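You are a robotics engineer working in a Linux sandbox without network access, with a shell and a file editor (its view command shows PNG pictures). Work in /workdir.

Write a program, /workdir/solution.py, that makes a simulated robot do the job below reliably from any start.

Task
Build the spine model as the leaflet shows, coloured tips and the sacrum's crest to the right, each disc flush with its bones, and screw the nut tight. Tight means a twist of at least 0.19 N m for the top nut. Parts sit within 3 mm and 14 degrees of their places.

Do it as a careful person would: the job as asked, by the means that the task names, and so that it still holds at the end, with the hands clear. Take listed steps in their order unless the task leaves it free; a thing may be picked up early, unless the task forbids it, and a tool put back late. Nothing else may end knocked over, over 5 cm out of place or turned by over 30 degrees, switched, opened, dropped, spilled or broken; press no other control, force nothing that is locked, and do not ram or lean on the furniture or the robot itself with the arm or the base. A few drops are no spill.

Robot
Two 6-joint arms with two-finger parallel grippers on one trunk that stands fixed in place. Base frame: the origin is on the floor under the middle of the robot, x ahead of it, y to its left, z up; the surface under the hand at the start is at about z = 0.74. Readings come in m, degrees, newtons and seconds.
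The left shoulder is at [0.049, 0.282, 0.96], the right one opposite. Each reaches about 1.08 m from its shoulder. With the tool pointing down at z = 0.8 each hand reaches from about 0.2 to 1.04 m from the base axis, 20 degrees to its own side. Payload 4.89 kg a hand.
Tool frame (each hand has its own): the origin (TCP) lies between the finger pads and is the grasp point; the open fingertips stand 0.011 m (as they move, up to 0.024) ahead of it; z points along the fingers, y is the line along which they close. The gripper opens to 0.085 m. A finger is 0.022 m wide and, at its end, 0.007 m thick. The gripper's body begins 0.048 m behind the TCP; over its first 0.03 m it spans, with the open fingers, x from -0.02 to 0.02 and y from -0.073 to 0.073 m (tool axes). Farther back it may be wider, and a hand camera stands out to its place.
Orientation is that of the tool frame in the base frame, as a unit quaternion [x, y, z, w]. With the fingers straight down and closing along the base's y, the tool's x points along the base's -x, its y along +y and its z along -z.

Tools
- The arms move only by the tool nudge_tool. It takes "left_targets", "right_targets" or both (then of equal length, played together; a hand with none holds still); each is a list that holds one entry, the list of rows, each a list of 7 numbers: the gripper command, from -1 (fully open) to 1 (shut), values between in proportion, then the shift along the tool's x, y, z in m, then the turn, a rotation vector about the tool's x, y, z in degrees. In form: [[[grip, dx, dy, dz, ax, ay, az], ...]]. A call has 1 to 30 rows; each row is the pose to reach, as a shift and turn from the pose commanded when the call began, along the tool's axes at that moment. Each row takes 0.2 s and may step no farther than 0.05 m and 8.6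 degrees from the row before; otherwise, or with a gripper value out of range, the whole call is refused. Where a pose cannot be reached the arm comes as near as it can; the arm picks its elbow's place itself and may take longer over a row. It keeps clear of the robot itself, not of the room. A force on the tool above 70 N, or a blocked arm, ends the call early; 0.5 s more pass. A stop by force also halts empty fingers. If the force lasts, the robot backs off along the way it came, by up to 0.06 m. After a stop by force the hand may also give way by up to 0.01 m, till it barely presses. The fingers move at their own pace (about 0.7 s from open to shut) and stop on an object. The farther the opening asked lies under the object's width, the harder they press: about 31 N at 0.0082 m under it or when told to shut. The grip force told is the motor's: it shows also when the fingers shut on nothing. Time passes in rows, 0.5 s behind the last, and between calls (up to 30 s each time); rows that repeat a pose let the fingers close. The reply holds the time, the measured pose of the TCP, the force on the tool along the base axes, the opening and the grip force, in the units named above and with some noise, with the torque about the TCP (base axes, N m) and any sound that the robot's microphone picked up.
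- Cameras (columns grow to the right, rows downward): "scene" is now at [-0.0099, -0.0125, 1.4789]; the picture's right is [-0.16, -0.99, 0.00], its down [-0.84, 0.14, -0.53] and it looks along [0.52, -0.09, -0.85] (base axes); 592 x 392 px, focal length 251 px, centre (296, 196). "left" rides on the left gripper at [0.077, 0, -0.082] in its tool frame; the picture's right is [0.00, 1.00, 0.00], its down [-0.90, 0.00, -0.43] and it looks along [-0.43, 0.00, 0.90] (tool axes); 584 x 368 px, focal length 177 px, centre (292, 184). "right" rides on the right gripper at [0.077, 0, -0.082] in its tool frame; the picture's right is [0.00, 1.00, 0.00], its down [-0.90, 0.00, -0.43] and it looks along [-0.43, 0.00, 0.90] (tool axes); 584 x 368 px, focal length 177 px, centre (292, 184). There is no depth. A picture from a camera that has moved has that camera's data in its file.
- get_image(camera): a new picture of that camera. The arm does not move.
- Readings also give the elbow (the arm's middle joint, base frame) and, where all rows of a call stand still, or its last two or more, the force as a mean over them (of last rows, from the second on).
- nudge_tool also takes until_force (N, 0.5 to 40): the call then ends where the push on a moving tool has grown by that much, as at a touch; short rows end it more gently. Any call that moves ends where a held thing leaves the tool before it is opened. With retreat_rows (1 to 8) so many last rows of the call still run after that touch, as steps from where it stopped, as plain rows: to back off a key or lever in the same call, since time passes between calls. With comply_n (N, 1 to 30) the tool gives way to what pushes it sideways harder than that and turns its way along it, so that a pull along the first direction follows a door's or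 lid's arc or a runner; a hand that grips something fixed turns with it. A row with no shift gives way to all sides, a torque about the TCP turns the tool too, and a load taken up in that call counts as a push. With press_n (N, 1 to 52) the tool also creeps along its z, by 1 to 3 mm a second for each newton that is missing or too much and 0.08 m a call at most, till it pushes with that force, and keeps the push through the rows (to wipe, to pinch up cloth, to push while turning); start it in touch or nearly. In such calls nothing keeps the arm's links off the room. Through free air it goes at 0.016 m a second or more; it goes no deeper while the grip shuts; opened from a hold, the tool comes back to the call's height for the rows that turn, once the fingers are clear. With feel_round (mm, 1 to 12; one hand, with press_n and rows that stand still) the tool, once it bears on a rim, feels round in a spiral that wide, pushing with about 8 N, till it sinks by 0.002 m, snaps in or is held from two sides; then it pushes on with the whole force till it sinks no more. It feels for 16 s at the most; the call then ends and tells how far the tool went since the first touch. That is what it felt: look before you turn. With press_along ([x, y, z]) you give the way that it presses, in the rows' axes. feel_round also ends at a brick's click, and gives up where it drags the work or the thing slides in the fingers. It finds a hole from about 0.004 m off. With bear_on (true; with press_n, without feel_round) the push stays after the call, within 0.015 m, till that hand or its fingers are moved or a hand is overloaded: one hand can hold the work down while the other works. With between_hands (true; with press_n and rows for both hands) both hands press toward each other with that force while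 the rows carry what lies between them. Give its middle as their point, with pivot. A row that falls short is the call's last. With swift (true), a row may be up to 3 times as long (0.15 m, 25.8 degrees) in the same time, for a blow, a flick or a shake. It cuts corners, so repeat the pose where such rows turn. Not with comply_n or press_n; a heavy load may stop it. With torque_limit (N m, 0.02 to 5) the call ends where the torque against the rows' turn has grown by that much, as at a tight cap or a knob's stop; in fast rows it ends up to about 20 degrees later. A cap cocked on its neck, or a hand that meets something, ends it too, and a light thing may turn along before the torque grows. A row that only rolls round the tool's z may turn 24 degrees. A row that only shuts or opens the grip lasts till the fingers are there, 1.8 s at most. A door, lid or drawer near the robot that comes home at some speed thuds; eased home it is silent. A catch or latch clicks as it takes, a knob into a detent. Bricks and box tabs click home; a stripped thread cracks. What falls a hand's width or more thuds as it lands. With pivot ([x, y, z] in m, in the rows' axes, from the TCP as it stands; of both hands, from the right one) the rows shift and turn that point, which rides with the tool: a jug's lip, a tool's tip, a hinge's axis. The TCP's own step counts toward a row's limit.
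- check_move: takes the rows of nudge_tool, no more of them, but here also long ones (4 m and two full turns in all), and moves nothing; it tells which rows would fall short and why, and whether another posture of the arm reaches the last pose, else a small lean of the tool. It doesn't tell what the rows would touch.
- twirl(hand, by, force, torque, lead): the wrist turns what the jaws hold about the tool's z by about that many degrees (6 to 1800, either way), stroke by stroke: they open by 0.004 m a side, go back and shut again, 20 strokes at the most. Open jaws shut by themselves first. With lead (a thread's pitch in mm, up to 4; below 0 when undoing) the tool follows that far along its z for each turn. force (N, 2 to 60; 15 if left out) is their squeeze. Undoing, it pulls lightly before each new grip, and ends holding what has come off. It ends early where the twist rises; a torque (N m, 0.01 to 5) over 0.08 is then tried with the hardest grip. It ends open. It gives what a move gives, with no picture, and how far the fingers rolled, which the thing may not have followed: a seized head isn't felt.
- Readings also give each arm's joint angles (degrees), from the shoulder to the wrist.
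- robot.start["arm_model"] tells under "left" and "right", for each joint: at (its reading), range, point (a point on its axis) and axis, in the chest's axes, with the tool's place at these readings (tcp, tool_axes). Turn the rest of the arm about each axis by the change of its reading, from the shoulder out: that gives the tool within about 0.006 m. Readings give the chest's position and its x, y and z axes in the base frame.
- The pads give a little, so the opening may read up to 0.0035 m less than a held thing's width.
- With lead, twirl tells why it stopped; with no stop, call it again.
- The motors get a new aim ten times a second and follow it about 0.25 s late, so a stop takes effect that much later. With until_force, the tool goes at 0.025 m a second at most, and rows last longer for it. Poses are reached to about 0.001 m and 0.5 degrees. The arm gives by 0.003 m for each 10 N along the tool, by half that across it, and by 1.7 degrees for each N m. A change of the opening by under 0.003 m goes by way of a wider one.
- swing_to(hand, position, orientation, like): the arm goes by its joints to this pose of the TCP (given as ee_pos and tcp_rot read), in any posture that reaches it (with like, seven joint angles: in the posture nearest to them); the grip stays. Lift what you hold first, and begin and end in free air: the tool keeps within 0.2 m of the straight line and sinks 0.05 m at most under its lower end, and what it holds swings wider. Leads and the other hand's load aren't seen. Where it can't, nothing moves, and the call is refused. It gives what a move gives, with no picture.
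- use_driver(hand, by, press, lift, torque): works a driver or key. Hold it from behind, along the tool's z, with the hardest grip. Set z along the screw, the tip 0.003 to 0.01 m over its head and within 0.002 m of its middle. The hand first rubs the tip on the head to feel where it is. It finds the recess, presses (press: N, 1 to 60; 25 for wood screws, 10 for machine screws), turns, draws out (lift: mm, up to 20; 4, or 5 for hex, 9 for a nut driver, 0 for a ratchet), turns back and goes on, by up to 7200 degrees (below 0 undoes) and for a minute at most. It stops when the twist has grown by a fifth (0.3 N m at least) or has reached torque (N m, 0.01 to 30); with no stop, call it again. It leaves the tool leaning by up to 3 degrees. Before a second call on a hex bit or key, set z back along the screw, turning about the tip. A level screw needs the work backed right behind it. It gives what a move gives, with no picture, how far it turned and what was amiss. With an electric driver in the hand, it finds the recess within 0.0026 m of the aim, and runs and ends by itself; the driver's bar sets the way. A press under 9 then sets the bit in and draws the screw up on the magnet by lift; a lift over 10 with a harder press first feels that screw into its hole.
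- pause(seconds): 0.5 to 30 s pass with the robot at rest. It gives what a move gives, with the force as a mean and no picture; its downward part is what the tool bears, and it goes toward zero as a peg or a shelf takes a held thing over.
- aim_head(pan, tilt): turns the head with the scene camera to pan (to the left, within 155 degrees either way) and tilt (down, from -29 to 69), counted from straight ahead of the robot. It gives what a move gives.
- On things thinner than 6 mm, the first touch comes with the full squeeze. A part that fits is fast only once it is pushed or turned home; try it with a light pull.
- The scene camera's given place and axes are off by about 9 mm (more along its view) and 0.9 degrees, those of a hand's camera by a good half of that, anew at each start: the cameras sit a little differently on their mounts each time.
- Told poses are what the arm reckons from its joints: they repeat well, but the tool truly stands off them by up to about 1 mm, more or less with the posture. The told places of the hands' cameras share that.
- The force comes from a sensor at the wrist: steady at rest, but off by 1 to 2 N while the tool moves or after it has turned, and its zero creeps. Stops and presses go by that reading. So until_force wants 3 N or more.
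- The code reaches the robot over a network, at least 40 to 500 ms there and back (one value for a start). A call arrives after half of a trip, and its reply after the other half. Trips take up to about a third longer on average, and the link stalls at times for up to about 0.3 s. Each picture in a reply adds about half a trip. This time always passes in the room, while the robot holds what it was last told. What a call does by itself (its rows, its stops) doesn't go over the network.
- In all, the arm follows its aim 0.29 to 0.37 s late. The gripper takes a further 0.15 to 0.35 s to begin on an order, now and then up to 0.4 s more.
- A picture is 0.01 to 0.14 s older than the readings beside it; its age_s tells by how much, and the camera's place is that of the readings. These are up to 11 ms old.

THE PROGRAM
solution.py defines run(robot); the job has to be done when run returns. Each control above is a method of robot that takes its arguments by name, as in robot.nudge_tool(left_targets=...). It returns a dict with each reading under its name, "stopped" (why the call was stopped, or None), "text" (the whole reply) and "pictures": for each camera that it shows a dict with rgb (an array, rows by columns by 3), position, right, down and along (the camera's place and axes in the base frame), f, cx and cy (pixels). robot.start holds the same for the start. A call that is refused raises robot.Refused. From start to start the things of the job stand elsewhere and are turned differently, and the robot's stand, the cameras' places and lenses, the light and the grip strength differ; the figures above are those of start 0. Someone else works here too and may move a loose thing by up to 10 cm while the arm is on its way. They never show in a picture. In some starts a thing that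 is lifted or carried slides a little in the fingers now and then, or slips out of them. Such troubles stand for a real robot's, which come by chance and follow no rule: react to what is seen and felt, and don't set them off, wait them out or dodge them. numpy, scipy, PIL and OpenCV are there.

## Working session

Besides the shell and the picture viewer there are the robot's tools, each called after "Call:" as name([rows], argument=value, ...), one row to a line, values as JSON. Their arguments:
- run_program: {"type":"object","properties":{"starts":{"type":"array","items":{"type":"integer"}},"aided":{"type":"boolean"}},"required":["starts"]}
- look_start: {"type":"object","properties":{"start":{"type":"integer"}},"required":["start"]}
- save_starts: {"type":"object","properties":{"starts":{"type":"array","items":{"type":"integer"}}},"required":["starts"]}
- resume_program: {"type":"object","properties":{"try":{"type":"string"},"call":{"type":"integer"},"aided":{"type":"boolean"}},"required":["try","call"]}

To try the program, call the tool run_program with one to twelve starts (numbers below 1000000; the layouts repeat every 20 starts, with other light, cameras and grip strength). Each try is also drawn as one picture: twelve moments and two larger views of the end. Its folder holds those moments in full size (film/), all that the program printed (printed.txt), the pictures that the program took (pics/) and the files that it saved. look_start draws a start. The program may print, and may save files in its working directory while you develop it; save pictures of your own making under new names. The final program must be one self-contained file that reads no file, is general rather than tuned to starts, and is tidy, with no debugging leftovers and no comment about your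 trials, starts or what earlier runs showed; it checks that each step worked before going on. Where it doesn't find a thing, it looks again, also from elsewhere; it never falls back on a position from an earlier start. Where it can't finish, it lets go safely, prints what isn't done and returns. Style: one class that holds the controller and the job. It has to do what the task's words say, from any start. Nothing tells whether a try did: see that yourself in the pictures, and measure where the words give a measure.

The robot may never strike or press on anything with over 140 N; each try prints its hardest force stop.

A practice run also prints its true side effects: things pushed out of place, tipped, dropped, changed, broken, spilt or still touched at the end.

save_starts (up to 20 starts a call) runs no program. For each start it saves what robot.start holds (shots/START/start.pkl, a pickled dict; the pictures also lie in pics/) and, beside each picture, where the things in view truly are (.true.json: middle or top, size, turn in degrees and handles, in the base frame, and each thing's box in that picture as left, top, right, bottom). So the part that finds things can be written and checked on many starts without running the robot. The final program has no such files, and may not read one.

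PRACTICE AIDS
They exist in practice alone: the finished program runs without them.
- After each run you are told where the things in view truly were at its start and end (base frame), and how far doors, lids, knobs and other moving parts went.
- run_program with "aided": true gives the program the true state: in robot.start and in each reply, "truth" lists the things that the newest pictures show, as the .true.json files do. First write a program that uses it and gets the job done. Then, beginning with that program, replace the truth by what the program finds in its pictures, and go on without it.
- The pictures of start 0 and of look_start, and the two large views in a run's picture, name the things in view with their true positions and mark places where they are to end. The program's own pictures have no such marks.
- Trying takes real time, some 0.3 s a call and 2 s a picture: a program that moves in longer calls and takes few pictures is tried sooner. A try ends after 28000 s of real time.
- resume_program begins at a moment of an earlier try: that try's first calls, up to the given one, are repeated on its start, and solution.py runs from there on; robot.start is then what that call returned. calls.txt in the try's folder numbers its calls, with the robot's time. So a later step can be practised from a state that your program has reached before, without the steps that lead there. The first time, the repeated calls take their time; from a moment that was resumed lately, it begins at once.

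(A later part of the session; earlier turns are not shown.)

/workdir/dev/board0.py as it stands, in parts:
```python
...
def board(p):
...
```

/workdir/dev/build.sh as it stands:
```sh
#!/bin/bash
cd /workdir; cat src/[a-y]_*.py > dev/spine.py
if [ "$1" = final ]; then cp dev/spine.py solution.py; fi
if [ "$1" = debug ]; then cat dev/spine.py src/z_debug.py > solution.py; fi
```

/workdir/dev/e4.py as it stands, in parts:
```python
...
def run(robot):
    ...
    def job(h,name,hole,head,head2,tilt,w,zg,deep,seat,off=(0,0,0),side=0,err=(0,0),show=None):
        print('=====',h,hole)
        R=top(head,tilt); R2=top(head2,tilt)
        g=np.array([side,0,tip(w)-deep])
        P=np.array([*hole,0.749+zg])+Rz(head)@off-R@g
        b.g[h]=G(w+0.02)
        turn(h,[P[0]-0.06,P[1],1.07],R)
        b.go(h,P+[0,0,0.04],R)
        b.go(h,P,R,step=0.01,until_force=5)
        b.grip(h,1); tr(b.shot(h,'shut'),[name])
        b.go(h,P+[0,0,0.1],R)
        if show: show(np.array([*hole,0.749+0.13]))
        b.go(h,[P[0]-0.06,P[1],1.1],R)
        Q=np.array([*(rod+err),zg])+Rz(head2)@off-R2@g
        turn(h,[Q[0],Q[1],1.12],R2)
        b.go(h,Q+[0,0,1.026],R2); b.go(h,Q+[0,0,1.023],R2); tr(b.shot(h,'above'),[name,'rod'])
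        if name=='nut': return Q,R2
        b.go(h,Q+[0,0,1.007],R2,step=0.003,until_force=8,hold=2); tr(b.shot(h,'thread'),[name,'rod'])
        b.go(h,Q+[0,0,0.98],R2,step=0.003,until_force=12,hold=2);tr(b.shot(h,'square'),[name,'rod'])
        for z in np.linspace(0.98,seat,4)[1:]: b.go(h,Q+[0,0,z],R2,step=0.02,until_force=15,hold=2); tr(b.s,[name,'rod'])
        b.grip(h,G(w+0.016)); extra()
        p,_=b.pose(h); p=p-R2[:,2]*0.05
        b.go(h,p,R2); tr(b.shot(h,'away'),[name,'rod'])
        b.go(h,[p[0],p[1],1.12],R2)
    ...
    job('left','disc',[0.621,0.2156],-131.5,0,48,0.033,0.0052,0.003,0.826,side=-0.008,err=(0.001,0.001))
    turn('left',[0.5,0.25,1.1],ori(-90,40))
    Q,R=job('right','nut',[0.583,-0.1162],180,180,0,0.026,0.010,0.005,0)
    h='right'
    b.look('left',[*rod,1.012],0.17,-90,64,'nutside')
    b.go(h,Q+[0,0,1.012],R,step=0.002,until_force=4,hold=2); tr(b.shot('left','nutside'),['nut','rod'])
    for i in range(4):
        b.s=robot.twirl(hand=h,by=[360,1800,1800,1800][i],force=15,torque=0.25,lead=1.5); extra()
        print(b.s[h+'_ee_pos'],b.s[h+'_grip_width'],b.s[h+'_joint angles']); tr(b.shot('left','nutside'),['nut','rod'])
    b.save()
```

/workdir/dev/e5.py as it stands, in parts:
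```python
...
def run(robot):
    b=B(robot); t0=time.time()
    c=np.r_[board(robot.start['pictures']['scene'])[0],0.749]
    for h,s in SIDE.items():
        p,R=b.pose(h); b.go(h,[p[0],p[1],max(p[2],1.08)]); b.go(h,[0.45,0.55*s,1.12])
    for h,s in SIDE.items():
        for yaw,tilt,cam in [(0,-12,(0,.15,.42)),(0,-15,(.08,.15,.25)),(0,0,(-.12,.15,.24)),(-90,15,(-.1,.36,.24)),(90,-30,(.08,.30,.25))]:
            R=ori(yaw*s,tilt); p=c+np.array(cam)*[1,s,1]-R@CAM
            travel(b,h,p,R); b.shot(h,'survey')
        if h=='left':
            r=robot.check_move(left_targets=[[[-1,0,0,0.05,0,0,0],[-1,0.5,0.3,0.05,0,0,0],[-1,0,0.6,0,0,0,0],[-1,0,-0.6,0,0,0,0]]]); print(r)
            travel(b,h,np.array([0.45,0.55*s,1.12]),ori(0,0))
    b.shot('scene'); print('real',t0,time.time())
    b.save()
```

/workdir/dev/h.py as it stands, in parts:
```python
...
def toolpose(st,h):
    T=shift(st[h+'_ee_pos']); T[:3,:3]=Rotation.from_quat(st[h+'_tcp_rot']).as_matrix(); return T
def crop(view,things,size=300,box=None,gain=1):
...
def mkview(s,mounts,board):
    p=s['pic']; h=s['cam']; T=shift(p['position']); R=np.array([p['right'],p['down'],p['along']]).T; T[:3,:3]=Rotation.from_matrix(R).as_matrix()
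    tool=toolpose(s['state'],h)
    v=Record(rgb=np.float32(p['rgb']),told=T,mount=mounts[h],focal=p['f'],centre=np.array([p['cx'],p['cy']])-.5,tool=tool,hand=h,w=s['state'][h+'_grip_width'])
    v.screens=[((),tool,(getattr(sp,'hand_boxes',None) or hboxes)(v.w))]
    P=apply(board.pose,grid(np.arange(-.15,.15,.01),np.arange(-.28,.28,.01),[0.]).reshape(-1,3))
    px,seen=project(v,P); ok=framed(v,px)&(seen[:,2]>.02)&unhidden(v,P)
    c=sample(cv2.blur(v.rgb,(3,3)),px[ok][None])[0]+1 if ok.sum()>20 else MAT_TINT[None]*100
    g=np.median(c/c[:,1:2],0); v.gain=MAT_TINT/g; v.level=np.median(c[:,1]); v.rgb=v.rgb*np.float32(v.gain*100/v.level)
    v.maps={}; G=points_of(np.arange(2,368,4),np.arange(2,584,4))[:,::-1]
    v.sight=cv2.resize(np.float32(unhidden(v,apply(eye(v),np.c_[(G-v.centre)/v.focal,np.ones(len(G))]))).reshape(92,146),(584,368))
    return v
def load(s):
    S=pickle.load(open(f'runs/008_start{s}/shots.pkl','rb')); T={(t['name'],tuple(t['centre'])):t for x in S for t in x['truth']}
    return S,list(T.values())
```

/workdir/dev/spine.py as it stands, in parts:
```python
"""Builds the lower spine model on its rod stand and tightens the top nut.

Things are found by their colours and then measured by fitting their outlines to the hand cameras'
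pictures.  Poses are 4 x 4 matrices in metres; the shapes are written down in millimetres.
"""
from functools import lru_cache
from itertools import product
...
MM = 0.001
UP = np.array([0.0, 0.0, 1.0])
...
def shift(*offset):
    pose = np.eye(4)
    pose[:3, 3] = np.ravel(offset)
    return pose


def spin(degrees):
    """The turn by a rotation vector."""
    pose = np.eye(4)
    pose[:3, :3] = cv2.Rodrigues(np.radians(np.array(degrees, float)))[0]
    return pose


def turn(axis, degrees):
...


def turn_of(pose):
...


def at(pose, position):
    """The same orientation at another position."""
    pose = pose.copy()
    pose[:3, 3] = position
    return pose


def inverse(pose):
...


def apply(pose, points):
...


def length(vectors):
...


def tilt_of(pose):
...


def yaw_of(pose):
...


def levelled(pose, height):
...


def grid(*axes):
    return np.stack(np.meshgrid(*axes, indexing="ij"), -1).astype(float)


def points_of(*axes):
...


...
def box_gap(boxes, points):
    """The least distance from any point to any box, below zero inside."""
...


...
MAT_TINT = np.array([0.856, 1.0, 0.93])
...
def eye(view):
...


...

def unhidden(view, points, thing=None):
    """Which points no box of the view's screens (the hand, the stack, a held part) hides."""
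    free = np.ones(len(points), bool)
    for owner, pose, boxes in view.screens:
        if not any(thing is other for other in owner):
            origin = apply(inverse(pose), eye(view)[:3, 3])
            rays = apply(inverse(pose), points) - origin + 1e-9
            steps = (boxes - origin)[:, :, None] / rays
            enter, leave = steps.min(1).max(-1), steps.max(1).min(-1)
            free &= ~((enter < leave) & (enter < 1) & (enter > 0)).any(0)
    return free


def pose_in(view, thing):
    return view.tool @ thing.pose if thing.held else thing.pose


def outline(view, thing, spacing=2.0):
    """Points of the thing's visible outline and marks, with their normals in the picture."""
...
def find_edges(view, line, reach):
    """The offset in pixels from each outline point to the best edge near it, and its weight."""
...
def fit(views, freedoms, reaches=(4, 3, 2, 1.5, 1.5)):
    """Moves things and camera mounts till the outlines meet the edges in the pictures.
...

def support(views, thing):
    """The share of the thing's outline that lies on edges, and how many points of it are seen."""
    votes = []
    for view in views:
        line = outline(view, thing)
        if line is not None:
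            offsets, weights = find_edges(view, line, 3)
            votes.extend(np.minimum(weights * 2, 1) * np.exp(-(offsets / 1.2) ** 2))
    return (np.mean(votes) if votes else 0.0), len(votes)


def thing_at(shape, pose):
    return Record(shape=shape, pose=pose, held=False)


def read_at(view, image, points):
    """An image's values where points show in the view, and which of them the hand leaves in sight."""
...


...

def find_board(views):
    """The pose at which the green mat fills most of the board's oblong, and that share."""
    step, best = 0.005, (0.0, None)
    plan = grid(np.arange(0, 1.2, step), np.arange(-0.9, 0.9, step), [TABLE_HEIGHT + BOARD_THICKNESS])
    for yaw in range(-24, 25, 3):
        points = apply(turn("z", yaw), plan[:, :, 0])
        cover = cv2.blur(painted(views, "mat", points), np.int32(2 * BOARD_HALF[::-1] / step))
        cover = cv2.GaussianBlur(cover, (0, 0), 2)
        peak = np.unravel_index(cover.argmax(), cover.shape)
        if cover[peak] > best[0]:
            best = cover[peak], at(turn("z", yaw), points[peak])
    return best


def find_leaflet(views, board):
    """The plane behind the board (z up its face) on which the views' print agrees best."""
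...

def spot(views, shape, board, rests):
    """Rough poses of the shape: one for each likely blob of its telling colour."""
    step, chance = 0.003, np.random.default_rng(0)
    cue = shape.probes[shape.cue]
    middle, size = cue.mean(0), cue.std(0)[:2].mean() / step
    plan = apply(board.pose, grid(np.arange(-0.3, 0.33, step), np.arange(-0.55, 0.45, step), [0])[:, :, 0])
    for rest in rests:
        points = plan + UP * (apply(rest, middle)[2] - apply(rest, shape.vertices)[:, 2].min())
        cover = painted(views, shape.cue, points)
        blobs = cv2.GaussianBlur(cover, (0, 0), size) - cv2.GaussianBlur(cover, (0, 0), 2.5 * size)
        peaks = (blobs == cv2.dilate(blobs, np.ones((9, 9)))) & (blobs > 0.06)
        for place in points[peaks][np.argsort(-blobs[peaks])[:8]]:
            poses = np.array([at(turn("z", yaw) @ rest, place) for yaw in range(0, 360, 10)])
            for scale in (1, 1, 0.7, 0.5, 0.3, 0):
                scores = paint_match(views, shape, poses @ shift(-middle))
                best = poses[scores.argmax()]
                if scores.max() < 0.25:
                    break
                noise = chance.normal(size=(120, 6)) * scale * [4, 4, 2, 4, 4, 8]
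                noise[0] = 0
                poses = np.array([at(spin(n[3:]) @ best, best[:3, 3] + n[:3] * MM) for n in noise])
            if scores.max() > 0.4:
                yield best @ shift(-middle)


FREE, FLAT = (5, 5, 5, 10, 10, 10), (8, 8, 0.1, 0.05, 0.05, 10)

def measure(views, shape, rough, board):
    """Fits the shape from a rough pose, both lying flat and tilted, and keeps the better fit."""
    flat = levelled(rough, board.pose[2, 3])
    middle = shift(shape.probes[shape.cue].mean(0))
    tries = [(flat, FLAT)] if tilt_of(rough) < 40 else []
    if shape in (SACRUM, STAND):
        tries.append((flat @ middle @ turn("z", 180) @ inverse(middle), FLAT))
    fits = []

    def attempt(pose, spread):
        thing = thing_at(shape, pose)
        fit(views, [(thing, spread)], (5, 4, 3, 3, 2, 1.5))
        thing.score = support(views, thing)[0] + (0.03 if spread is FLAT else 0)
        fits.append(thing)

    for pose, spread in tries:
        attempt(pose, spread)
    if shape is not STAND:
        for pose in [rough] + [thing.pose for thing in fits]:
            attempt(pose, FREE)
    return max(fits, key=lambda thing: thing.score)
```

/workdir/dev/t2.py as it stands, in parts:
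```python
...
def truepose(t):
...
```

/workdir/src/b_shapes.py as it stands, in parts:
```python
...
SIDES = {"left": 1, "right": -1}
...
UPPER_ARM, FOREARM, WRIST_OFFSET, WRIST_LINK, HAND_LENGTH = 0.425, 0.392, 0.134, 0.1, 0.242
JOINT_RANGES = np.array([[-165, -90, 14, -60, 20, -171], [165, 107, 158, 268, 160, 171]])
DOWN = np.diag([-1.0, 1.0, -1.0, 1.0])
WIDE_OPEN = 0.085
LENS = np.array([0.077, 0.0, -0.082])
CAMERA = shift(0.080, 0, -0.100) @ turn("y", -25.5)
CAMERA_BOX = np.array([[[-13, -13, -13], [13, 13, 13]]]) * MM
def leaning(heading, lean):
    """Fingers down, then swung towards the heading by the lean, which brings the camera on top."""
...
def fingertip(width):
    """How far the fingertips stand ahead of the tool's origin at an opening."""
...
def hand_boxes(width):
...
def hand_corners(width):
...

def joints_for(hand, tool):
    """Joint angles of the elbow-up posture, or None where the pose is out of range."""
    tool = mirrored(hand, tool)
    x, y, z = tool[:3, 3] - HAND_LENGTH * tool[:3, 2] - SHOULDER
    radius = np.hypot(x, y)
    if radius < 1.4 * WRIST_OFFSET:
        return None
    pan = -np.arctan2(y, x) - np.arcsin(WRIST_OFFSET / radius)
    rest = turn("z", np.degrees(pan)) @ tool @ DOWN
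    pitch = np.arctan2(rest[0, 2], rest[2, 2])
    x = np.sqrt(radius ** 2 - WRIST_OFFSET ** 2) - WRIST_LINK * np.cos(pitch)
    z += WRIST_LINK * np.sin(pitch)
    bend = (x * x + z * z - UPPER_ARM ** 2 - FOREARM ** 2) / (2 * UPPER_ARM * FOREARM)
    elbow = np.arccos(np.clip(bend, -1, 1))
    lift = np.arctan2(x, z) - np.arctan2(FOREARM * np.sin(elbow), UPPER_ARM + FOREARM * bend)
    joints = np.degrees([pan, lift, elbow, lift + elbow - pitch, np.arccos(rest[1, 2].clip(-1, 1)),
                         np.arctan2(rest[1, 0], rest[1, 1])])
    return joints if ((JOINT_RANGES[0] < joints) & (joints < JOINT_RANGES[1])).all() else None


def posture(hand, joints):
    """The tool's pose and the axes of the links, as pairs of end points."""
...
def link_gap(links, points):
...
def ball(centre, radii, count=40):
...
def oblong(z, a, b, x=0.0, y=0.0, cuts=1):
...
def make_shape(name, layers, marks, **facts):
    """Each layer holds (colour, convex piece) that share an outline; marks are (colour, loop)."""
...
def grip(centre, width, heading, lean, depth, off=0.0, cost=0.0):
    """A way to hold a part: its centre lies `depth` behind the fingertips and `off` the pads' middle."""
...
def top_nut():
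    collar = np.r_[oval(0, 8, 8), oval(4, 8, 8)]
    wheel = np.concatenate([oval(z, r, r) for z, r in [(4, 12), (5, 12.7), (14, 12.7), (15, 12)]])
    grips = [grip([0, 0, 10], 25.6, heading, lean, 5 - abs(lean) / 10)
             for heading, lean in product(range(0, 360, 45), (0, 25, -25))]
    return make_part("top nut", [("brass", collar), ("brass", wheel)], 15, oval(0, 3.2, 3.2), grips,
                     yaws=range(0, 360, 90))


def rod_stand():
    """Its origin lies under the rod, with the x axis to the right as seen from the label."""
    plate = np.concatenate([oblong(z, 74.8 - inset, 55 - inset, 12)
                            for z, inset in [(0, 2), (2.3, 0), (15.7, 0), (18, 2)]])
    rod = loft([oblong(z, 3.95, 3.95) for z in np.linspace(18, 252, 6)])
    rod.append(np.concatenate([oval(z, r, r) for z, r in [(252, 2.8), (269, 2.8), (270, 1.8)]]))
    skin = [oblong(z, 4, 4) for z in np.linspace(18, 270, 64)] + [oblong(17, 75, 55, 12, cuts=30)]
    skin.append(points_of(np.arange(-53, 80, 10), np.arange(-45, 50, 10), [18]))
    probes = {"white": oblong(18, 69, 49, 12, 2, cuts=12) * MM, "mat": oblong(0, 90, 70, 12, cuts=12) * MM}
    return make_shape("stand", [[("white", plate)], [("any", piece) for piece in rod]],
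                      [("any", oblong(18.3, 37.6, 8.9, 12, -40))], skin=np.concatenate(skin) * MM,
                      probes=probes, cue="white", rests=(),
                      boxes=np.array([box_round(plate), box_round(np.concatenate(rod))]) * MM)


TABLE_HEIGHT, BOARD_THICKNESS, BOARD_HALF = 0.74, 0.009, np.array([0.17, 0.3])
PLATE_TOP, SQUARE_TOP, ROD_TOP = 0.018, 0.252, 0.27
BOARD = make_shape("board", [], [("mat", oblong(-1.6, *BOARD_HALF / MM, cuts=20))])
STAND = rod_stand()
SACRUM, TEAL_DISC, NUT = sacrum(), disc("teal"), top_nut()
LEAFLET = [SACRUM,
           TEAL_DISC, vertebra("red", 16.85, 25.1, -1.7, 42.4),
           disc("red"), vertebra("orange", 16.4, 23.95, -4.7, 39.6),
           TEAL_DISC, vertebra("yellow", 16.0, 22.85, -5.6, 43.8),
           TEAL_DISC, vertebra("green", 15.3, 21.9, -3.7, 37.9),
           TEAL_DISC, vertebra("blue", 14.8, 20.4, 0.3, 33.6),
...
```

```bash
cd /workdir && python - <<'E'
import sys; sys.path.insert(0,'dev')
from t2 import *
for s in (8,14):
    S,T=load(s); st=[t for t in T if t['name']=='rod stand'][0]; sa=[t for t in T if 'sacr' in t['name']][0]
    print(truepose(sa)[:3,3]-st['centre'],sa)
s=open('src/b_shapes.py').read()
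s=s.replace("oblong(18, 69, 49, 12, 2, cuts=12)","oblong(18, 68, 45, 12, cuts=12)").replace("grip([0, 0, 10], 25.6, heading, lean, 5 - abs(lean) / 10)","grip([0, 0, 10], 25.6, heading, lean, 4 - abs(lean) / 15)")
s=s.replace('''BOARD = make_shape("board", [], [("mat", oblong(-1.6, *BOARD_HALF / MM, cuts=20))])''','''BOARD = make_shape("board", [], [("mat", oblong(-1.6, *BOARD_HALF / MM, cuts=20))])
BOARD_PEG = np.concatenate([oblong(z, 4, 4, 100, 140) for z in (4, 8, 12)]) * MM''')
open('src/b_shapes.py','w').write(s)
s=open('src/c_vision.py').read()
a=s.index('def support')
s=s[:a]+'''def support(views, thing):
    """How much of the thing's outline and hole lies on edges, and how many points of it are seen."""
    rim, hole = [], []
    for view in views:
        line = outline(view, thing)
        if line is not None:
            offsets, weights = find_edges(view, line, 3)
            votes = np.minimum(weights * 2, 1) * np.exp(-(offsets / 1.2) ** 2)
            rim.extend(votes[line.colours != "hole"])
            hole.extend(votes[line.colours == "hole"])
    weight = 0.3 * len(rim) / max(len(hole), 8)
    return (sum(rim) + weight * sum(hole)) / max(len(rim) + weight * len(hole), 1), len(rim)


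'''
open('src/c_vision.py','w').write(s)
E
cat > src/e_builder.py <<'E'
# --------------------------------------------------------------------------------------- job

# Heading, lean and the lens's place over the board for the left hand; the right one mirrors them.
SURVEY = [(180, 12, (0, 0.15, 0.42)), (180, 0, (-0.12, 0.17, 0.24)), (90, -15, (-0.1, 0.36, 0.24)),
          (180, 15, (0.08, 0.2, 0.27)), (-90, 30, (0.06, 0.3, 0.25)), (-75, 45, (0.1, 0.14, 0.3))]
SAFE_HEIGHT = 1.09
HOVER = 0.07
LONGEST_SLIDE = 0.045
NUT_TORQUE, NUT_PITCH = 0.27, 1.0
SEEN = 0.45


class SpineBuilder:
    """A step that fails raises RuntimeError; the part is then put down or found, and tried anew."""

    def __init__(self, robot):
        self.robot = robot
        self.state = robot.start
        self.aim = {hand: self.told(hand) for hand in SIDES}
        self.opening = dict.fromkeys(SIDES, WIDE_OPEN)
        self.mounts = {camera: Record(pose=np.eye(4), gain=None) for camera in (*SIDES, "scene")}
        self.board = self.stand = self.leaflet = None
        self.loose, self.stack = [], []
        self.hand = "right"
        self.load = None
        self.failed = []

    # ---- moving

    def told(self, hand):
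        pose = shift(self.state[hand + "_ee_pos"])
        pose[:3, :3] = Rotation.from_quat(self.state[hand + "_tcp_rot"]).as_matrix()
        return pose

    @property
    def tool(self):
        return self.aim[self.hand]

    @property
    def width(self):
        return self.state[self.hand + "_grip_width"]

    def rest(self):
        self.state = self.robot.pause(seconds=0.5)
        self.aim[self.hand] = self.told(self.hand)

    def rows(self, hand, poses):
        command = 1 - 2 * self.opening[hand] / WIDE_OPEN
        steps = [inverse(self.aim[hand]) @ pose for pose in poses]
        return {hand + "_targets": [[np.r_[command, step[:3, 3], turn_of(step)].tolist() for step in steps]]}

    def follow(self, poses, force=None):
        """Runs through the poses; with a force, tells whether a touch ended the move."""
        guard = {"until_force": force} if force else {}
        for first in range(0, len(poses), 20):
            chunk = poses[first:first + 20]
            self.state = self.robot.nudge_tool(**self.rows(self.hand, chunk), **guard)
            self.aim[self.hand], stop = chunk[-1], self.state["stopped"]
            if stop:
                self.rest()
            if self.load and self.width < self.load.width / 2:
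                raise RuntimeError(f"the {self.load.shape.name} has left the fingers")
            if stop and not force:
                raise RuntimeError(stop)
            if stop:
                return True
            if length(self.told(self.hand)[:3, 3] - self.tool[:3, 3]) > 0.012:
                self.rest()
                raise RuntimeError("the arm fell short")
        return False

    def glide(self, goal, pace=0.025, force=None):
        start = self.tool
        way, twist = goal[:3, 3] - start[:3, 3], turn_of(inverse(start) @ goal)
        count = int(max(length(way) / pace, length(twist) / 6)) + 1
        return self.follow([shift(way * share) @ start @ spin(twist * share)
                            for share in np.arange(1, count + 1) / count], force)

    def settle(self, goal):
        """Goes to a pose in free air and takes out what the arm misses it by."""
        for _ in range(3):
            miss = inverse(self.tool) @ goal
            if length(miss[:3, 3]) < 0.3 * MM and length(turn_of(miss)) < 0.3:
                break
            self.glide(goal)
            self.rest()

    def set_grip(self, opening):
        self.opening[self.hand] = min(opening, WIDE_OPEN)
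        self.follow([self.tool])

    def rise(self, height=SAFE_HEIGHT):
        if self.tool[2, 3] < height:
            self.glide(shift(UP * (height - self.tool[2, 3])) @ self.tool)

    def routes(self, goal):
        """Ways to the goal, from the direct one to ones that rise, cross and come down again."""
        hand, start = self.hand, self.tool
        for height in (0, 0.9, 0.98, 1.06, 1.12, 1.2):
            ends = [shift(UP * max(height - pose[2, 3], 0)) @ pose for pose in (start, goal)]
            first, last = (joints_for(hand, pose, slack=4) for pose in ends)
            if first is None or last is None:
                continue
            for straight in (True, False):
                middle = []
                for share in np.linspace(0, 1, 80):
                    pose = posture(hand, first + (last - first) * share)[0]
                    line = ends[0][:3, 3] * (1 - share) + ends[1][:3, 3] * share
                    middle.append(at(pose, line) if straight else pose)
                legs = (np.linspace(start, ends[0], 40), middle, np.linspace(ends[1], goal, 40))
                yield [pose for leg in legs for pose in paced(leg)]

    def travel(self, goal):
        """Takes the hand and its load to the goal by the first way that keeps clear of everything."""
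        hand, points = self.hand, self.obstacles(self.hand)
        width = max(self.width, self.opening[hand])
        ends = [(pose, self.gap(hand, pose, width, points, self.load)) for pose in (self.tool, goal)]

        def clear(pose):
            need = min(0.03, *(0.7 * gap + 0.25 * apart(pose, end) for end, gap in ends))
            return self.gap(hand, pose, width, points, self.load) >= min(need, 1.5 * need) - MM

        for route in self.routes(goal):
            joints = [joints_for(hand, pose, slack=4) for pose in [self.tool] + route]
            if any(angles is None for angles in joints) or abs(np.diff(joints, axis=0)).max(initial=0) > 40:
                continue
            if all(map(clear, route)) and self.reaches(hand, route):
                self.follow(route)
                return
        raise RuntimeError("no clear way for the arm")

    def reaches(self, hand, poses):
        """Asks the robot whether its own body is in the way."""
        poses = poses[::-1][::len(poses) // 30 + 1][::-1]
        return not poses or "fall short" not in self.robot.check_move(**self.rows(hand, poses))["text"]

    def park(self):
        self.travel(at(DOWN, [0.38, 0.6 * SIDES[self.hand], 1.12]))

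    def use(self, hand):
        if hand != self.hand:
            self.park()
            self.hand = hand

    # ---- room

    def obstacles(self, hand, but=None):
        """Points on everything that the arm has to keep off."""
        other = "left" if hand == "right" else "right"
        links = posture(other, np.delete(self.state[other + "_joint angles"], 2))[1]
        centres = [*np.linspace(links[:, 0], links[:, 1], 4).reshape(-1, 3), self.aim[other][:3, 3] + UP * 0.06]
        clouds = [ball(centre, 0.085) for centre in centres]
        clouds += [apply(thing.pose, thing.shape.skin) for thing in self.things() if thing is not but]
        if self.leaflet is not None:
            clouds.append(apply(self.leaflet, points_of([0], np.arange(-0.6, 0.33, 0.015), np.arange(0, 0.3, 0.014))))
            clouds.append(apply(self.board.pose, BOARD_PEG))
        return np.concatenate(clouds)

    def things(self):
        return [thing for thing in (self.stand, *self.stack, *self.loose) if thing]

    def floor(self, points):
        on_board = (abs(apply(inverse(self.board.pose), points)[:, :2]) < BOARD_HALF + MM).all(1)
        return self.board.pose[2, 3] - BOARD_THICKNESS * ~on_board

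    def gap(self, hand, tool, width, points, load=None):
        """The least distance from the points to the arm, the hand and its load."""
        joints = joints_for(hand, tool, slack=4)
        if joints is None:
            return -1.0
        links = posture(hand, joints)[1]
        near = apply(inverse(tool), points)
        near = near[(abs(near - [0.02, 0, -0.06]) < [0.115, 0.11, 0.175 if load else 0.12]).all(1)]
        gaps = [link_gap(links, points[points[:, 2] > links[..., 2].min() - 0.1]),
                box_gap(hand_boxes(round(width, 3)), near), box_gap(CAMERA_BOX, apply(inverse(CAMERA), near))]
        if load:
            gaps.append(box_gap(load.shape.boxes, apply(inverse(load.pose), near)))
        return min(gaps)

    # ---- seeing

    def view_of(self, camera, picture):
        told = shift(picture["position"])
        told[:3, :3] = Rotation.from_matrix(np.c_[picture["right"], picture["down"], picture["along"]]).as_matrix()
        view = Record(raw=picture["rgb"], told=told, mount=self.mounts[camera], focal=picture["f"], screens=[],
                      centre=np.array([picture["cx"], picture["cy"]]) - 0.5, tool=self.tool)
        if camera in SIDES:
            view.screens.append(((), self.tool, hand_boxes(round(self.width, 3))[:9]))
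        rows, columns = view.raw.shape[:2]
        rays = (grid(np.arange(2, rows, 4), np.arange(2, columns, 4))[..., ::-1] - view.centre) / view.focal
        shown = unhidden(view, apply(eye(view), np.insert(rays, 2, 1, axis=2).reshape(-1, 3)))
        view.sight = cv2.resize(np.float32(shown).reshape(rays.shape[:2]), (columns, rows))
        view.screens += [((thing,), pose_in(view, thing), thing.shape.boxes)
                         for thing in (*self.things(), self.load) if thing]
        develop(view)
        return view

    def look(self):
        self.rest()
        return self.view_of(self.hand, self.robot.get_image(camera=self.hand)["pictures"][self.hand])

    def look_from(self, places):
        """A view from each (heading, lean, place of the lens) that the hand in use can get to."""
        views = []
        self.opening[self.hand] = WIDE_OPEN
        for heading, lean, place in places:
            with suppress(RuntimeError):
                self.travel(shift(place) @ leaning(heading, lean) @ shift(-LENS))
                views.append(self.look())
        return views

    def look_round(self, offset=(0, 0, 0)):
        """Views of the whole board from both hands; they keep above the rod while it is not known."""
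        views = []
        for hand in sorted(SIDES, key=lambda name: name != self.hand):
            self.use(hand)
            side = SIDES[hand]
            for heading, lean, place in SURVEY:
                place = apply(self.board.pose, np.add(place, offset) * [1, side, 1])
                if not self.stand:
                    place[2] = max(place[2], SAFE_HEIGHT + 0.09)
                views += self.look_from([(heading * side, lean, place)])
                if views and self.mounts[hand].gain is None:
                    balance(views[-1:], self.board)
                if views and not self.stand:
                    self.stand = next((thing_at(STAND, levelled(pose, self.board.pose[2, 3]))
                                       for pose in spot(views, STAND, self.board, [np.eye(4)], 0.6)), None)
        if len(views) < 3:
            raise RuntimeError("the hands cannot look over the board")
        return views

    def locate_board(self):
        for head in (None, (0, 55), (25, 50), (-25, 50)):
            if head:
                self.robot.aim_head(pan=head[0], tilt=head[1])
            view = self.view_of("scene", self.robot.get_image(camera="scene")["pictures"]["scene"])
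            balance([view])
            share, pose = find_board([view])
            if share > 0.25:
                self.board = thing_at(BOARD, pose)
                return
        raise RuntimeError("the kit's board is not in sight")

    def survey(self):
        """Finds the board, the stand and the parts, and from them how the hand cameras sit."""
        for self.hand in SIDES:
            self.rise()
            self.park()
        self.locate_board()
        views = self.look_round()
        self.board.pose = find_board(views)[1]
        for hand in SIDES:
            balance([view for view in views if view.mount is self.mounts[hand]], self.board)
        for view in views:
            del view.screens[1:]
        mounts = [(self.mounts[hand], (5, 5, 5, 0.5, 0.5, 0.5)) for hand in SIDES]
        fit(views, [(self.board, (10, 10, 2, 0.01, 0.01, 3))] + mounts, (8, 6, 4, 3, 2, 1.5))
        self.leaflet = find_leaflet(views, self.board)
        self.stand = None
        self.identify(views)
        flat = [thing for thing in (self.board, *self.things()) if tilt_of(thing.pose) < 0.5]
        fit(views, [(thing, (3, 3, 3, 0.02, 0.02, 3)) for thing in flat] + mounts, (2, 2, 1.5, 1.5))
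        self.board.pose[2, 3] = np.median([thing.pose[2, 3] for thing in flat])
        for thing in self.things():
            thing.pose = measure(views, thing.shape, thing.pose, self.board).pose

    def missing(self):
        wanted = [STAND] + LEAFLET
        for thing in self.things():
            wanted.remove(thing.shape)
        return wanted

    def identify(self, views):
        """Looks in the views for whatever has no known place."""
        for shape in {shape.name: shape for shape in self.missing()}.values():
            found = []
            for rough in spot(views, shape, self.board, [np.eye(4), *shape.rests]):
                if not any(overlap(thing_at(shape, rough), other) for other in self.things()):
                    found.append(measure(views, shape, rough, self.board))
                if sum(thing.score > 0.68 for thing in found) >= self.missing().count(shape):
                    break
            for thing in sorted(found, key=lambda thing: -thing.score):
                if thing.score > SEEN and shape in self.missing() and not any(overlap(thing, other) for other in self.things()):
                    thing.views = views
                    if shape is STAND:
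                        self.place_stand(thing)
                    else:
                        self.loose.append(thing)

    def place_stand(self, stand):
        self.stand = stand
        for part in self.stack:
            part.pose = stand.pose @ part.seat

    def find(self, shape):
        """Looks again, from other places each time, till the stand and such a part are known."""
        for offset in ((0, 0, 0), (-0.04, 0.12, 0.05), (0.04, -0.08, 0.12), None):
            if self.stand and any(part.shape is shape for part in self.loose):
                return
            if offset:
                self.identify(self.look_round(offset))
        raise LookupError(f"the {shape.name if self.stand else 'stand'} is nowhere to be seen")

    def keep_track(self, view):
        """Forgets the things that the view does not show where they were."""
        gone = []
        for thing in (self.stand, *self.loose):
            score, count = support([view], thing)
            if count > 40 and score < 0.3:
                copy = thing_at(thing.shape, thing.pose)
                fit([view], [(thing, (1, 1, 0.5, 0.05, 0.05, 1))], (3, 2))
                if support([view], thing)[0] < 0.3:
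                    gone.append(thing)
                thing.pose = copy.pose
        self.forget(gone)
        if gone:
            self.identify(self.look_round())
            raise RuntimeError(f"the {gone[0].shape.name} is no longer where it was")

    def forget(self, things):
        self.loose = [part for part in self.loose if not any(part is thing for thing in things)]
        if any(self.stand is thing for thing in things):
            self.stand = None

    def check_load(self, views):
        """Measures how the part sits in the fingers, also where it has slid or swung."""
        part = self.load
        before, spread = part.pose, (2, 2, 1, 3, 3, 3)
        fit(views, [(part, spread)])
        fits = [(support(views, part)[0] + 0.05, part.pose)]
        if fits[0][0] < 0.62:
            pivot = shift(0, 0, fingertip(part.width) - 0.006)
            for angle, x, z in product(range(-45, 46, 15), (-5, 0, 5), (0, 6)):
                part.pose = shift(x * MM, 0, z * MM) @ pivot @ turn("y", angle) @ inverse(pivot) @ before
                fit(views[-1:], [(part, FREE)])
                fits.append((support(views, part)[0], part.pose))
        score, part.pose = max(fits, key=lambda entry: entry[0])
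        if score < 0.4:
            part.pose = before
            raise RuntimeError(f"the {part.shape.name} cannot be made out between the fingers")

    # ---- planning

    def seat(self, yaw):
        """Where the next part belongs, in the stand's frame."""
        return shift(UP * (PLATE_TOP + sum(part.shape.height for part in self.stack))) @ turn("z", yaw)

    def delivery(self, hand, shape, hold, width):
        """The least height over its seat to which a part so held can be lowered, and the yaw for it."""
        points, options = self.obstacles(hand), [(np.inf, 0, 0)]
        for yaw in shape.yaws:
            seated = self.stand.pose @ self.seat(yaw) @ hold
            top = ROD_TOP + 0.04 - self.seat(yaw)[2, 3]
            if shape is NUT and tilt_of(seated @ DOWN) > 8:
                continue
            for lift in [*np.arange(top, 0.007, -0.012), 0.006, 0]:
                tool = shift(UP * lift) @ seated
                joints = joints_for(hand, tool)
                if joints is None or self.gap(hand, tool, width + 0.012, points) < 0.004:
                    break
                if shape is NUT or self.seat(yaw)[2, 3] + lift < SQUARE_TOP - 0.008:
                    options.append((lift, abs(joints[5]), yaw))
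        return min(options)[::2]

    def access(self, hand, tool, width, points):
        """The cheapest way down to a grasp on the table: its cost, pose, opening and way up."""
        if tool[2, 2] > -0.5 or abs(tool[2, 1]) > 0.75:
            return None
        way = UP - tool[:3, 1] * tool[2, 1]
        way /= length(way)
        lifts = [way * step for step in (0, 0.015, 0.035, HOVER)] + [way * HOVER + UP * step for step in (0.06, 0.13, 0.2, 0.27)]
        if any(joints_for(hand, shift(lift) @ tool) is None for lift in lifts):
            return None
        options = []
        for spare, cost in ((0.02, 0), (0.013, 0.7), (0.007, 3)):
            corners = apply(tool, np.concatenate([hand_corners(round(w, 3)) for w in (width, width + spare)]))
            sunk = max((self.floor(corners) - corners[:, 2]).max() + 0.7 * MM, 0)
            if sunk > 3 * MM:
                continue
            raised = shift(way * sunk) @ tool
            room = min(self.gap(hand, shift(lift) @ raised, width + spare, points) - min(length(lift) / 6, 0.012) for lift in lifts)
            beside = apply(inverse(self.board.pose), corners)
            cost += 4 * (np.minimum(abs(beside[:, 1]) - BOARD_HALF[1] - 0.05, 0.055) > beside[:, 2].clip(0) ).any()
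            if room > -2 * MM:
                cost += 1.5 * sunk / MM + 8 * max(1 - room / 0.01, 0) ** 2
                options.append(Record(cost=cost, hand=hand, tool=raised, opening=width + spare, way=way))
        return min(options, key=lambda option: option.cost, default=None)

    def deliveries(self, shape):
        """The hands and grips that can take this part down the rod, each with its cost."""
        for hand, grasp in product(SIDES, shape.grips):
            slide = self.delivery(hand, shape, grasp.tool, grasp.width)[0]
            if slide <= LONGEST_SLIDE:
                yield hand, grasp, grasp.cost + max(slide - 0.007, 0) * 100

    def best_pick(self, part, choices):
        points = {hand: self.obstacles(hand, but=part) for hand in SIDES}
        best = Record(cost=np.inf)
        for hand, grasp, cost in sorted(choices, key=lambda choice: choice[2]):
            cost += 0.4 * (hand != self.hand) + 5 * self.failed.count((hand, id(grasp)))
            cost += 5 * max(-SIDES[hand] * part.pose[1, 3] - 0.1, 0)
            tool = part.pose @ grasp.tool
            slope = np.degrees(np.arcsin(tool[2, 1].clip(-1, 1)))
            for roll in (0, slope.clip(-10, 10))[:1 + (abs(slope) > 5)]:
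                if cost + abs(roll) / 5 < best.cost:
                    pivot = shift(apply(part.pose, grasp.centre))
                    rolled = pivot @ spin(np.cross(UP, tool[:3, 1]) * roll) @ inverse(pivot) @ tool
                    option = self.access(hand, rolled, grasp.width, points[hand])
                    if option and option.cost + cost + abs(roll) / 5 < best.cost:
                        best = option
                        best.cost, best.part, best.grasp = option.cost + cost + abs(roll) / 5, part, grasp
        return best

    def plan(self, shape):
        """The best pick of such a part: straight for the rod, or else to put it down more handily."""
        choices = list(self.deliveries(shape))
        choices += [(hand, grasp, 6 + grasp.cost + abs(grasp.lean) / 25) for hand, grasp in product(SIDES, shape.grips)]
        pick = min((self.best_pick(part, choices) for part in self.loose if part.shape is shape), key=lambda pick: pick.cost)
        if pick.cost == np.inf:
            raise LookupError(f"no hand can get at the {shape.name}")
        return pick

    def resting_place(self):
        """A free place on the board for the load, from which it is easily taken to the rod."""
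        part, hand, points = self.load, self.hand, self.obstacles(self.hand)
        middle = part.shape.boxes[0].mean(0) * [1, 1, 0]
        radius = length((part.shape.skin - middle)[:, :2]).max()
        places = apply(self.board.pose, points_of(*(np.arange(0.04 - half, half - 0.039, 0.02) for half in BOARD_HALF), [0]))
        room = cKDTree(points[points[:, 2] < 0.9, :2]).query(places[:, :2])[0] - radius
        choices = list(self.deliveries(part.shape))
        enough = min((cost for *_, cost in choices), default=0) + 2
        best = Record(cost=np.inf)
        while room.max() > 0.004 and best.cost > enough:
            place, cramped = places[room.argmax()], max(0.025 - room.max(), 0) * 100
            room[length(places - place) < 0.035] = 0
            enough += 0.3
            for yaw in range(0, 360, 30):
                pose = at(turn("z", yaw), place) @ shift(-middle)
                option = self.access(hand, pose @ inverse(part.pose), part.width, points)
                if option and option.cost + cramped < best.cost:
                    option.cost += cramped + min(self.best_pick(thing_at(part.shape, pose), choices).cost, 30)
                    option.pose = pose
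                    best = min(best, option, key=lambda entry: entry.cost)
        if best.cost == np.inf:
            raise RuntimeError(f"no free place for the {part.shape.name}")
        return best

    # ---- handling

    def pick_up(self, pick):
        part = pick.part
        self.use(pick.hand)
        self.opening[self.hand] = pick.opening
        planned, views = part.pose, []
        for lift in (pick.way * HOVER + UP * 0.13, pick.way * HOVER):
            self.travel(shift(lift) @ pick.tool)
            views.append(self.look())
            self.keep_track(views[-1])
        part.pose = measure(part.views + views, part.shape, part.pose, self.board, part).pose
        fit(views[-1:], [(part, (2, 2, 0.3, 0.05, 0.05, 1))], (3, 2, 1.5))
        if support(views[-1:], part)[0] < SEEN:
            self.forget([part])
            raise RuntimeError(f"the {part.shape.name} does not lie as expected")
        change = inverse(planned) @ part.pose
        if length(change[:3, 3]) > 0.004 or length(turn_of(change)) > 6:
            part.views = part.views + views
            raise RuntimeError(f"the {part.shape.name} lies differently from what was planned for")
        self.failed.append((pick.hand, id(pick.grasp)))
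        tool = part.pose @ inverse(planned) @ pick.tool
        self.glide(shift(pick.way * (part.shape.height - pick.grasp.centre[2] + 0.025)) @ tool)
        self.glide(tool, 0.005, force=6)
        if length(self.tool[:3, 3] - tool[:3, 3]) > 2.5 * MM:
            self.glide(shift(pick.way * HOVER) @ tool)
            self.forget([part])
            raise RuntimeError(f"the hand met something on its way down to the {part.shape.name}")
        self.set_grip(0)
        self.forget([part])
        if abs(self.width - pick.grasp.width) > 0.005:
            raise RuntimeError(f"the fingers shut to {self.width:.3f} m, which is not the {part.shape.name}'s width")
        part.pose, part.held, part.width = inverse(self.tool) @ part.pose, True, self.width
        self.load = part
        self.glide(shift(pick.way * 0.015) @ self.tool, 0.008)
        self.glide(shift(pick.way * HOVER) @ tool)

    def let_go(self, opening):
        part, self.load = self.load, None
        part.pose, part.held = self.tool @ part.pose, False
        self.set_grip(opening)
        return part

    def put_down(self):
        place = self.resting_place()
        self.travel(shift(place.way * HOVER) @ place.tool)
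        with suppress(RuntimeError):
            self.check_load([self.look()])
        tool = place.pose @ inverse(self.load.pose)
        self.glide(shift(UP * 0.025) @ tool)
        self.glide(tool, 0.004, force=5)
        part = self.let_go(place.opening)
        self.glide(shift(place.way * HOVER) @ self.tool)
        views = [self.look()]
        found = measure(views, part.shape, part.pose, self.board)
        if found.score > SEEN:
            found.views = views
            self.loose.append(found)

    def over_rod(self, height, yaw):
        """The tool's pose that puts the load's lower end on the rod's axis at this height."""
        return self.stand.pose @ shift(UP * height) @ turn("z", yaw) @ inverse(self.load.pose)

    def line_up(self, yaw):
        """Measures rod and load with the carrying hand's camera and stops just over the rod's tip."""
        views = []
        for side in (-1, 1):
            above = self.over_rod(ROD_TOP + 0.035, yaw)
            across = above[:3, 1]
            for back in (0.08, 0.03):
                goal = shift(0.06 * side * across + back * np.cross(across, UP)) @ above
                if joints_for(self.hand, goal) is not None:
                    self.travel(goal)
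                    views.append(self.look())
                    break
        stand = self.stand
        before = stand.pose
        fit(views, [(stand, (5, 5, 0.5, 0.1, 0.1, 3))], (5, 3, 2, 1.5, 1.5))
        if support(views, stand)[0] < SEEN:
            stand.pose = before
            raise RuntimeError("the stand is not where it was")
        self.place_stand(stand)
        self.check_load(views[-1:])
        self.glide(self.over_rod(ROD_TOP + 0.025, yaw))
        self.glide(self.over_rod(ROD_TOP + 0.008, yaw))
        self.check_load([self.look()])
        self.settle(self.over_rod(ROD_TOP + 0.005, yaw))

    def height_on_rod(self):
        return (inverse(self.stand.pose) @ self.tool @ self.load.pose)[2, 3]

    def thread(self, yaw):
        """Threads the load on the rod, takes it down and leaves it on its seat."""
        part, seat = self.load, self.seat(yaw)
        entered = max(SQUARE_TOP - 0.012, seat[2, 3])
        for twist in (0, 0, 4, -4):
            self.line_up(yaw + twist)
            self.glide(self.over_rod(entered, yaw + twist), 0.003, force=6)
            if self.height_on_rod() < SQUARE_TOP - 0.005:
                break
            self.glide(self.over_rod(ROD_TOP + 0.035, yaw + twist), 0.01)
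        else:
            raise RuntimeError(f"the {part.shape.name} does not go on the rod")
        slide = self.delivery(self.hand, part.shape, inverse(part.pose), part.width, [yaw])[0]
        goal = min(seat[2, 3] + slide, entered)
        for _ in range(4):
            if self.height_on_rod() < goal + 2 * MM:
                break
            self.glide(self.over_rod(goal, yaw + twist), 0.005, force=10)
        self.let_go(part.width + 0.012)
        self.rest()
        self.rise(self.tool[2, 3] + 0.03)
        view = self.look()
        self.rise(self.stand.pose[2, 3] + ROD_TOP + 0.04)
        if not self.is_seated(part.shape, [view]):
            raise RuntimeError(f"the {part.shape.name} is not seen on its seat")

    def is_seated(self, shape, views):
        """Whether the views show the next part in its place; it then counts as built in."""
        part = thing_at(shape, self.stand.pose @ self.seat(0))
        fit(views, [(part, (1.5, 1.5, 2, 0.3, 0.3, 4))])
        miss = inverse(self.stand.pose @ self.seat(0)) @ part.pose
        if support(views, part)[0] < 0.4 or abs(miss[2, 3]) > 3 * MM or abs(yaw_of(miss)) > 12:
            return False
        part.seat = self.seat(yaw_of(miss))
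        self.stack.append(part)
        return True

    def screw_on(self, yaw):
        """Sets the nut on the thread, runs it down and tightens it."""
        seat = self.seat(yaw)[2, 3]
        self.line_up(yaw)
        self.glide(self.over_rod(seat, yaw), 0.0015, force=4)
        if self.height_on_rod() > ROD_TOP - 0.003:
            self.glide(self.over_rod(ROD_TOP + 0.035, yaw), 0.01)
            raise RuntimeError("the nut does not go on the thread")
        nut, self.load = self.load, None
        for _ in range(8):
            self.state = self.robot.twirl(hand=self.hand, by=1800, force=15, torque=NUT_TORQUE, lead=NUT_PITCH)
            stop = self.state["stopped"]
            if stop:
                break
        self.rest()
        self.set_grip(nut.width + 0.02)
        self.rise(self.tool[2, 3] + 0.03)
        if "torque asked" not in str(stop) or not self.is_seated(NUT, [self.look()]):
            raise LookupError("the nut is not tight on the top vertebra")

    # ---- the job

    def advance(self, shape):
        """One attempt at the next part: it ends on the rod, or on the board ready for a better grip."""
        self.find(shape)
        self.pick_up(self.plan(shape))
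        self.check_load([self.look()])
        slide, yaw = self.delivery(self.hand, shape, inverse(self.load.pose), self.load.width)
        if slide > LONGEST_SLIDE + 0.015:
            self.put_down()
        elif shape is NUT:
            self.screw_on(yaw)
        else:
            self.thread(yaw)
        self.failed.pop()

    def make_safe(self):
        """Puts down what the hand still holds and lifts it clear."""
        if self.load and self.width > self.load.width / 2:
            with suppress(RuntimeError):
                self.put_down()
        self.load = None
        self.set_grip(max(self.opening[self.hand], self.width + 0.012, 0.03))
        self.rise()

    def build(self):
        self.survey()
        for step, shape in enumerate(LEAFLET):
            for _ in range(9):
                if len(self.stack) > step:
                    break
                try:
                    self.advance(shape)
                except RuntimeError as trouble:
                    print(f"Trying again: {trouble}.")
                    self.make_safe()
            if len(self.stack) <= step:
                raise LookupError(f"the {shape.name} could not be fitted")

    def run(self):
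        try:
            self.build()
            print("The spine model is built and its nut is tight.")
        except (RuntimeError, LookupError, self.robot.Refused) as trouble:
            left = ", ".join(shape.name for shape in LEAFLET[len(self.stack):])
            print(f"Not done, as {trouble}. Still to fit: {left}.")
        with suppress(RuntimeError, self.robot.Refused):
            self.make_safe()
            self.park()


def run(robot):
    SpineBuilder(robot).run()
E
python - <<'E'
def sub(f,*pairs):
    s=open(f).read()
    for a,b in zip(pairs[::2],pairs[1::2]):
        assert s.count(a)==1,(f,a,s.count(a)); s=s.replace(a,b)
    open(f,'w').write(s)
open('/workdir/dev/ed.py','w').write('''def sub(f,*pairs):
    f='/workdir/src/'+[x for x in __import__('os').listdir('/workdir/src') if x.startswith(f+'_')][0]
    s=open(f).read()
    for a,b in zip(pairs[::2],pairs[1::2]):
        if isinstance(a,tuple):
            assert s.count(a[0])==1,(a,s.count(a[0])); i=s.index(a[0]); j=s.index(a[1],i+1); s=s[:i]+b+s[j:]
        else:
            assert s.count(a)==1,(f,a,s.count(a)); s=s.replace(a,b)
    open(f,'w').write(s)
''')
import sys; sys.path.insert(0,'dev')
from ed import sub
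sub('a','from functools','from contextlib import suppress\nfrom functools','def grid(','''def apart(first, second):
    """How far two hand poses differ, heights aside, in metres."""
    return length((first - second)[:2, 3]) + 0.1 * length((first - second)[:3, :3].ravel())


def paced(poses):
    """Thins a dense row of poses out to steps that the arm takes in one row each."""
    poses = np.array(poses)
    steps = np.diff(poses, axis=0)
    turns = np.degrees(length(steps[:, :3, :3].reshape(-1, 9)) / np.sqrt(2))
    sizes = np.maximum(length(steps[:, :3, 3]) / 0.047, turns / 8.3)
    if sizes.sum() < 0.01:
        return []
    kept, run = [], 0.0
    for pose, size in zip(poses, sizes):
        if run + size > 1:
            kept.append(pose)
            run = 0.0
        run += size
    return kept + [poses[-1]] * 2


def grid(''')
sub('b','def joints_for(hand, tool):','def joints_for(hand, tool, slack=0):','    return joints if ((JOINT_RANGES[0] < joints) & (joints < JOINT_RANGES[1])).all() else None','    beyond = np.maximum(JOINT_RANGES[0] - joints, joints - JOINT_RANGES[1])\n    return joints if beyond.max() < slack else None','-171], [165, 107, 158, 268, 160, 171]','-170], [165, 107, 158, 268, 160, 170]')
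sub('d',"def spot(views, shape, board, rests):","def spot(views, shape, board, rests, least=0.4):","scores.max() > 0.4","scores.max() > least",
'def find_board','''def develop(view):
    view.rgb = np.float32(view.raw * (1.0 if view.mount.gain is None else view.mount.gain))
    view.maps = {}


def balance(views, board=None):
    """Sets one camera's white balance by the mat, or without a board by the table's brightest parts."""
    if board:
        points = apply(board.pose, grid(*(np.arange(0.03 - half, half - 0.03, 0.01) for half in BOARD_HALF), [0]))
    else:
        points = grid(np.arange(0.2, 1, 0.01), np.arange(-0.7, 0.7, 0.01), [TABLE_HEIGHT])
    colours = []
    for view in views:
        channels = [read_at(view, channel, points[:, :, 0]) for channel in cv2.split(cv2.blur(np.float32(view.raw), (3, 3)))]
        colours.extend(np.stack([values[shown > 0.99] + 1 for values, shown in channels], 1))
    if not colours:
        return
    colours = np.array(colours)
    if not board:
        colours = colours[colours.min(1) >= np.percentile(colours.min(1), 88)]
    for view in views:
        view.mount.gain = (MAT_TINT if board else 1) / np.median(colours / colours[:, 1:2], axis=0)
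        develop(view)


def overlap(part, other):
    """Whether the middle of one thing lies well inside the other."""
    middle = apply(inverse(other.pose) @ part.pose, part.shape.skin.mean(0))
    return length(middle - other.shape.skin.mean(0)) < 0.02


def find_board''',
"def measure(views, shape, rough, board):","def measure(views, shape, rough, board):")
# screens belong to a shape near a place, so that a fresh fit of the same thing is not hidden by its own box
sub('c',('def unhidden','def pose_in'),'''def unhidden(view, points, thing=None):
    """Which points no box of the view's screens hides: the hand's, and other things' than this one."""
    free = np.ones(len(points), bool)
    for shape, pose, boxes in view.screens:
        if thing and shape is thing.shape and length((pose_in(view, thing) - pose)[:3, 3]) < 0.03:
            continue
        origin = apply(inverse(pose), eye(view)[:3, 3])
        rays = apply(inverse(pose), points) - origin + 1e-9
        steps = (boxes - origin)[:, :, None] / rays
        enter, leave = steps.min(1).max(-1), steps.max(1).min(-1)
        free &= ~((0 < enter) & (enter < leave) & ((leave if shape else enter) < 1)).any(0)
    return free


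''')
sub('e',"view.screens.append(((), self.tool","view.screens.append((None, self.tool","[((thing,), pose_in","[(thing.shape, pose_in",", self.board, part).pose",", self.board).pose",
"def delivery(self, hand, shape, hold, width):","def delivery(self, hand, shape, hold, width, yaws=None):","for yaw in shape.yaws:","for yaw in yaws or shape.yaws:")
E
sed -i 's/v.screens=\[((),tool/v.screens=[(None,tool/' dev/h.py; dev/build.sh; wc dev/spine.py
```

```text
[ 0.12   0.14  -0.135] {'name': 'model sacrum', 'centre': [0.585, 0.157, 0.779], 'size': [0.051, 0.1, 0.06], 'yaw': -90.0, 'tilt': 0, 'foot_top_z': [0.749, 0.809]}
[ 0.12   0.14  -0.135] {'name': 'model sacrum', 'centre': [0.685, 0.107, 0.779], 'size': [0.051, 0.1, 0.06], 'yaw': -90.0, 'tilt': 0, 'foot_top_z': [0.749, 0.809]}
 1337  7466 61956 dev/spine.py
```

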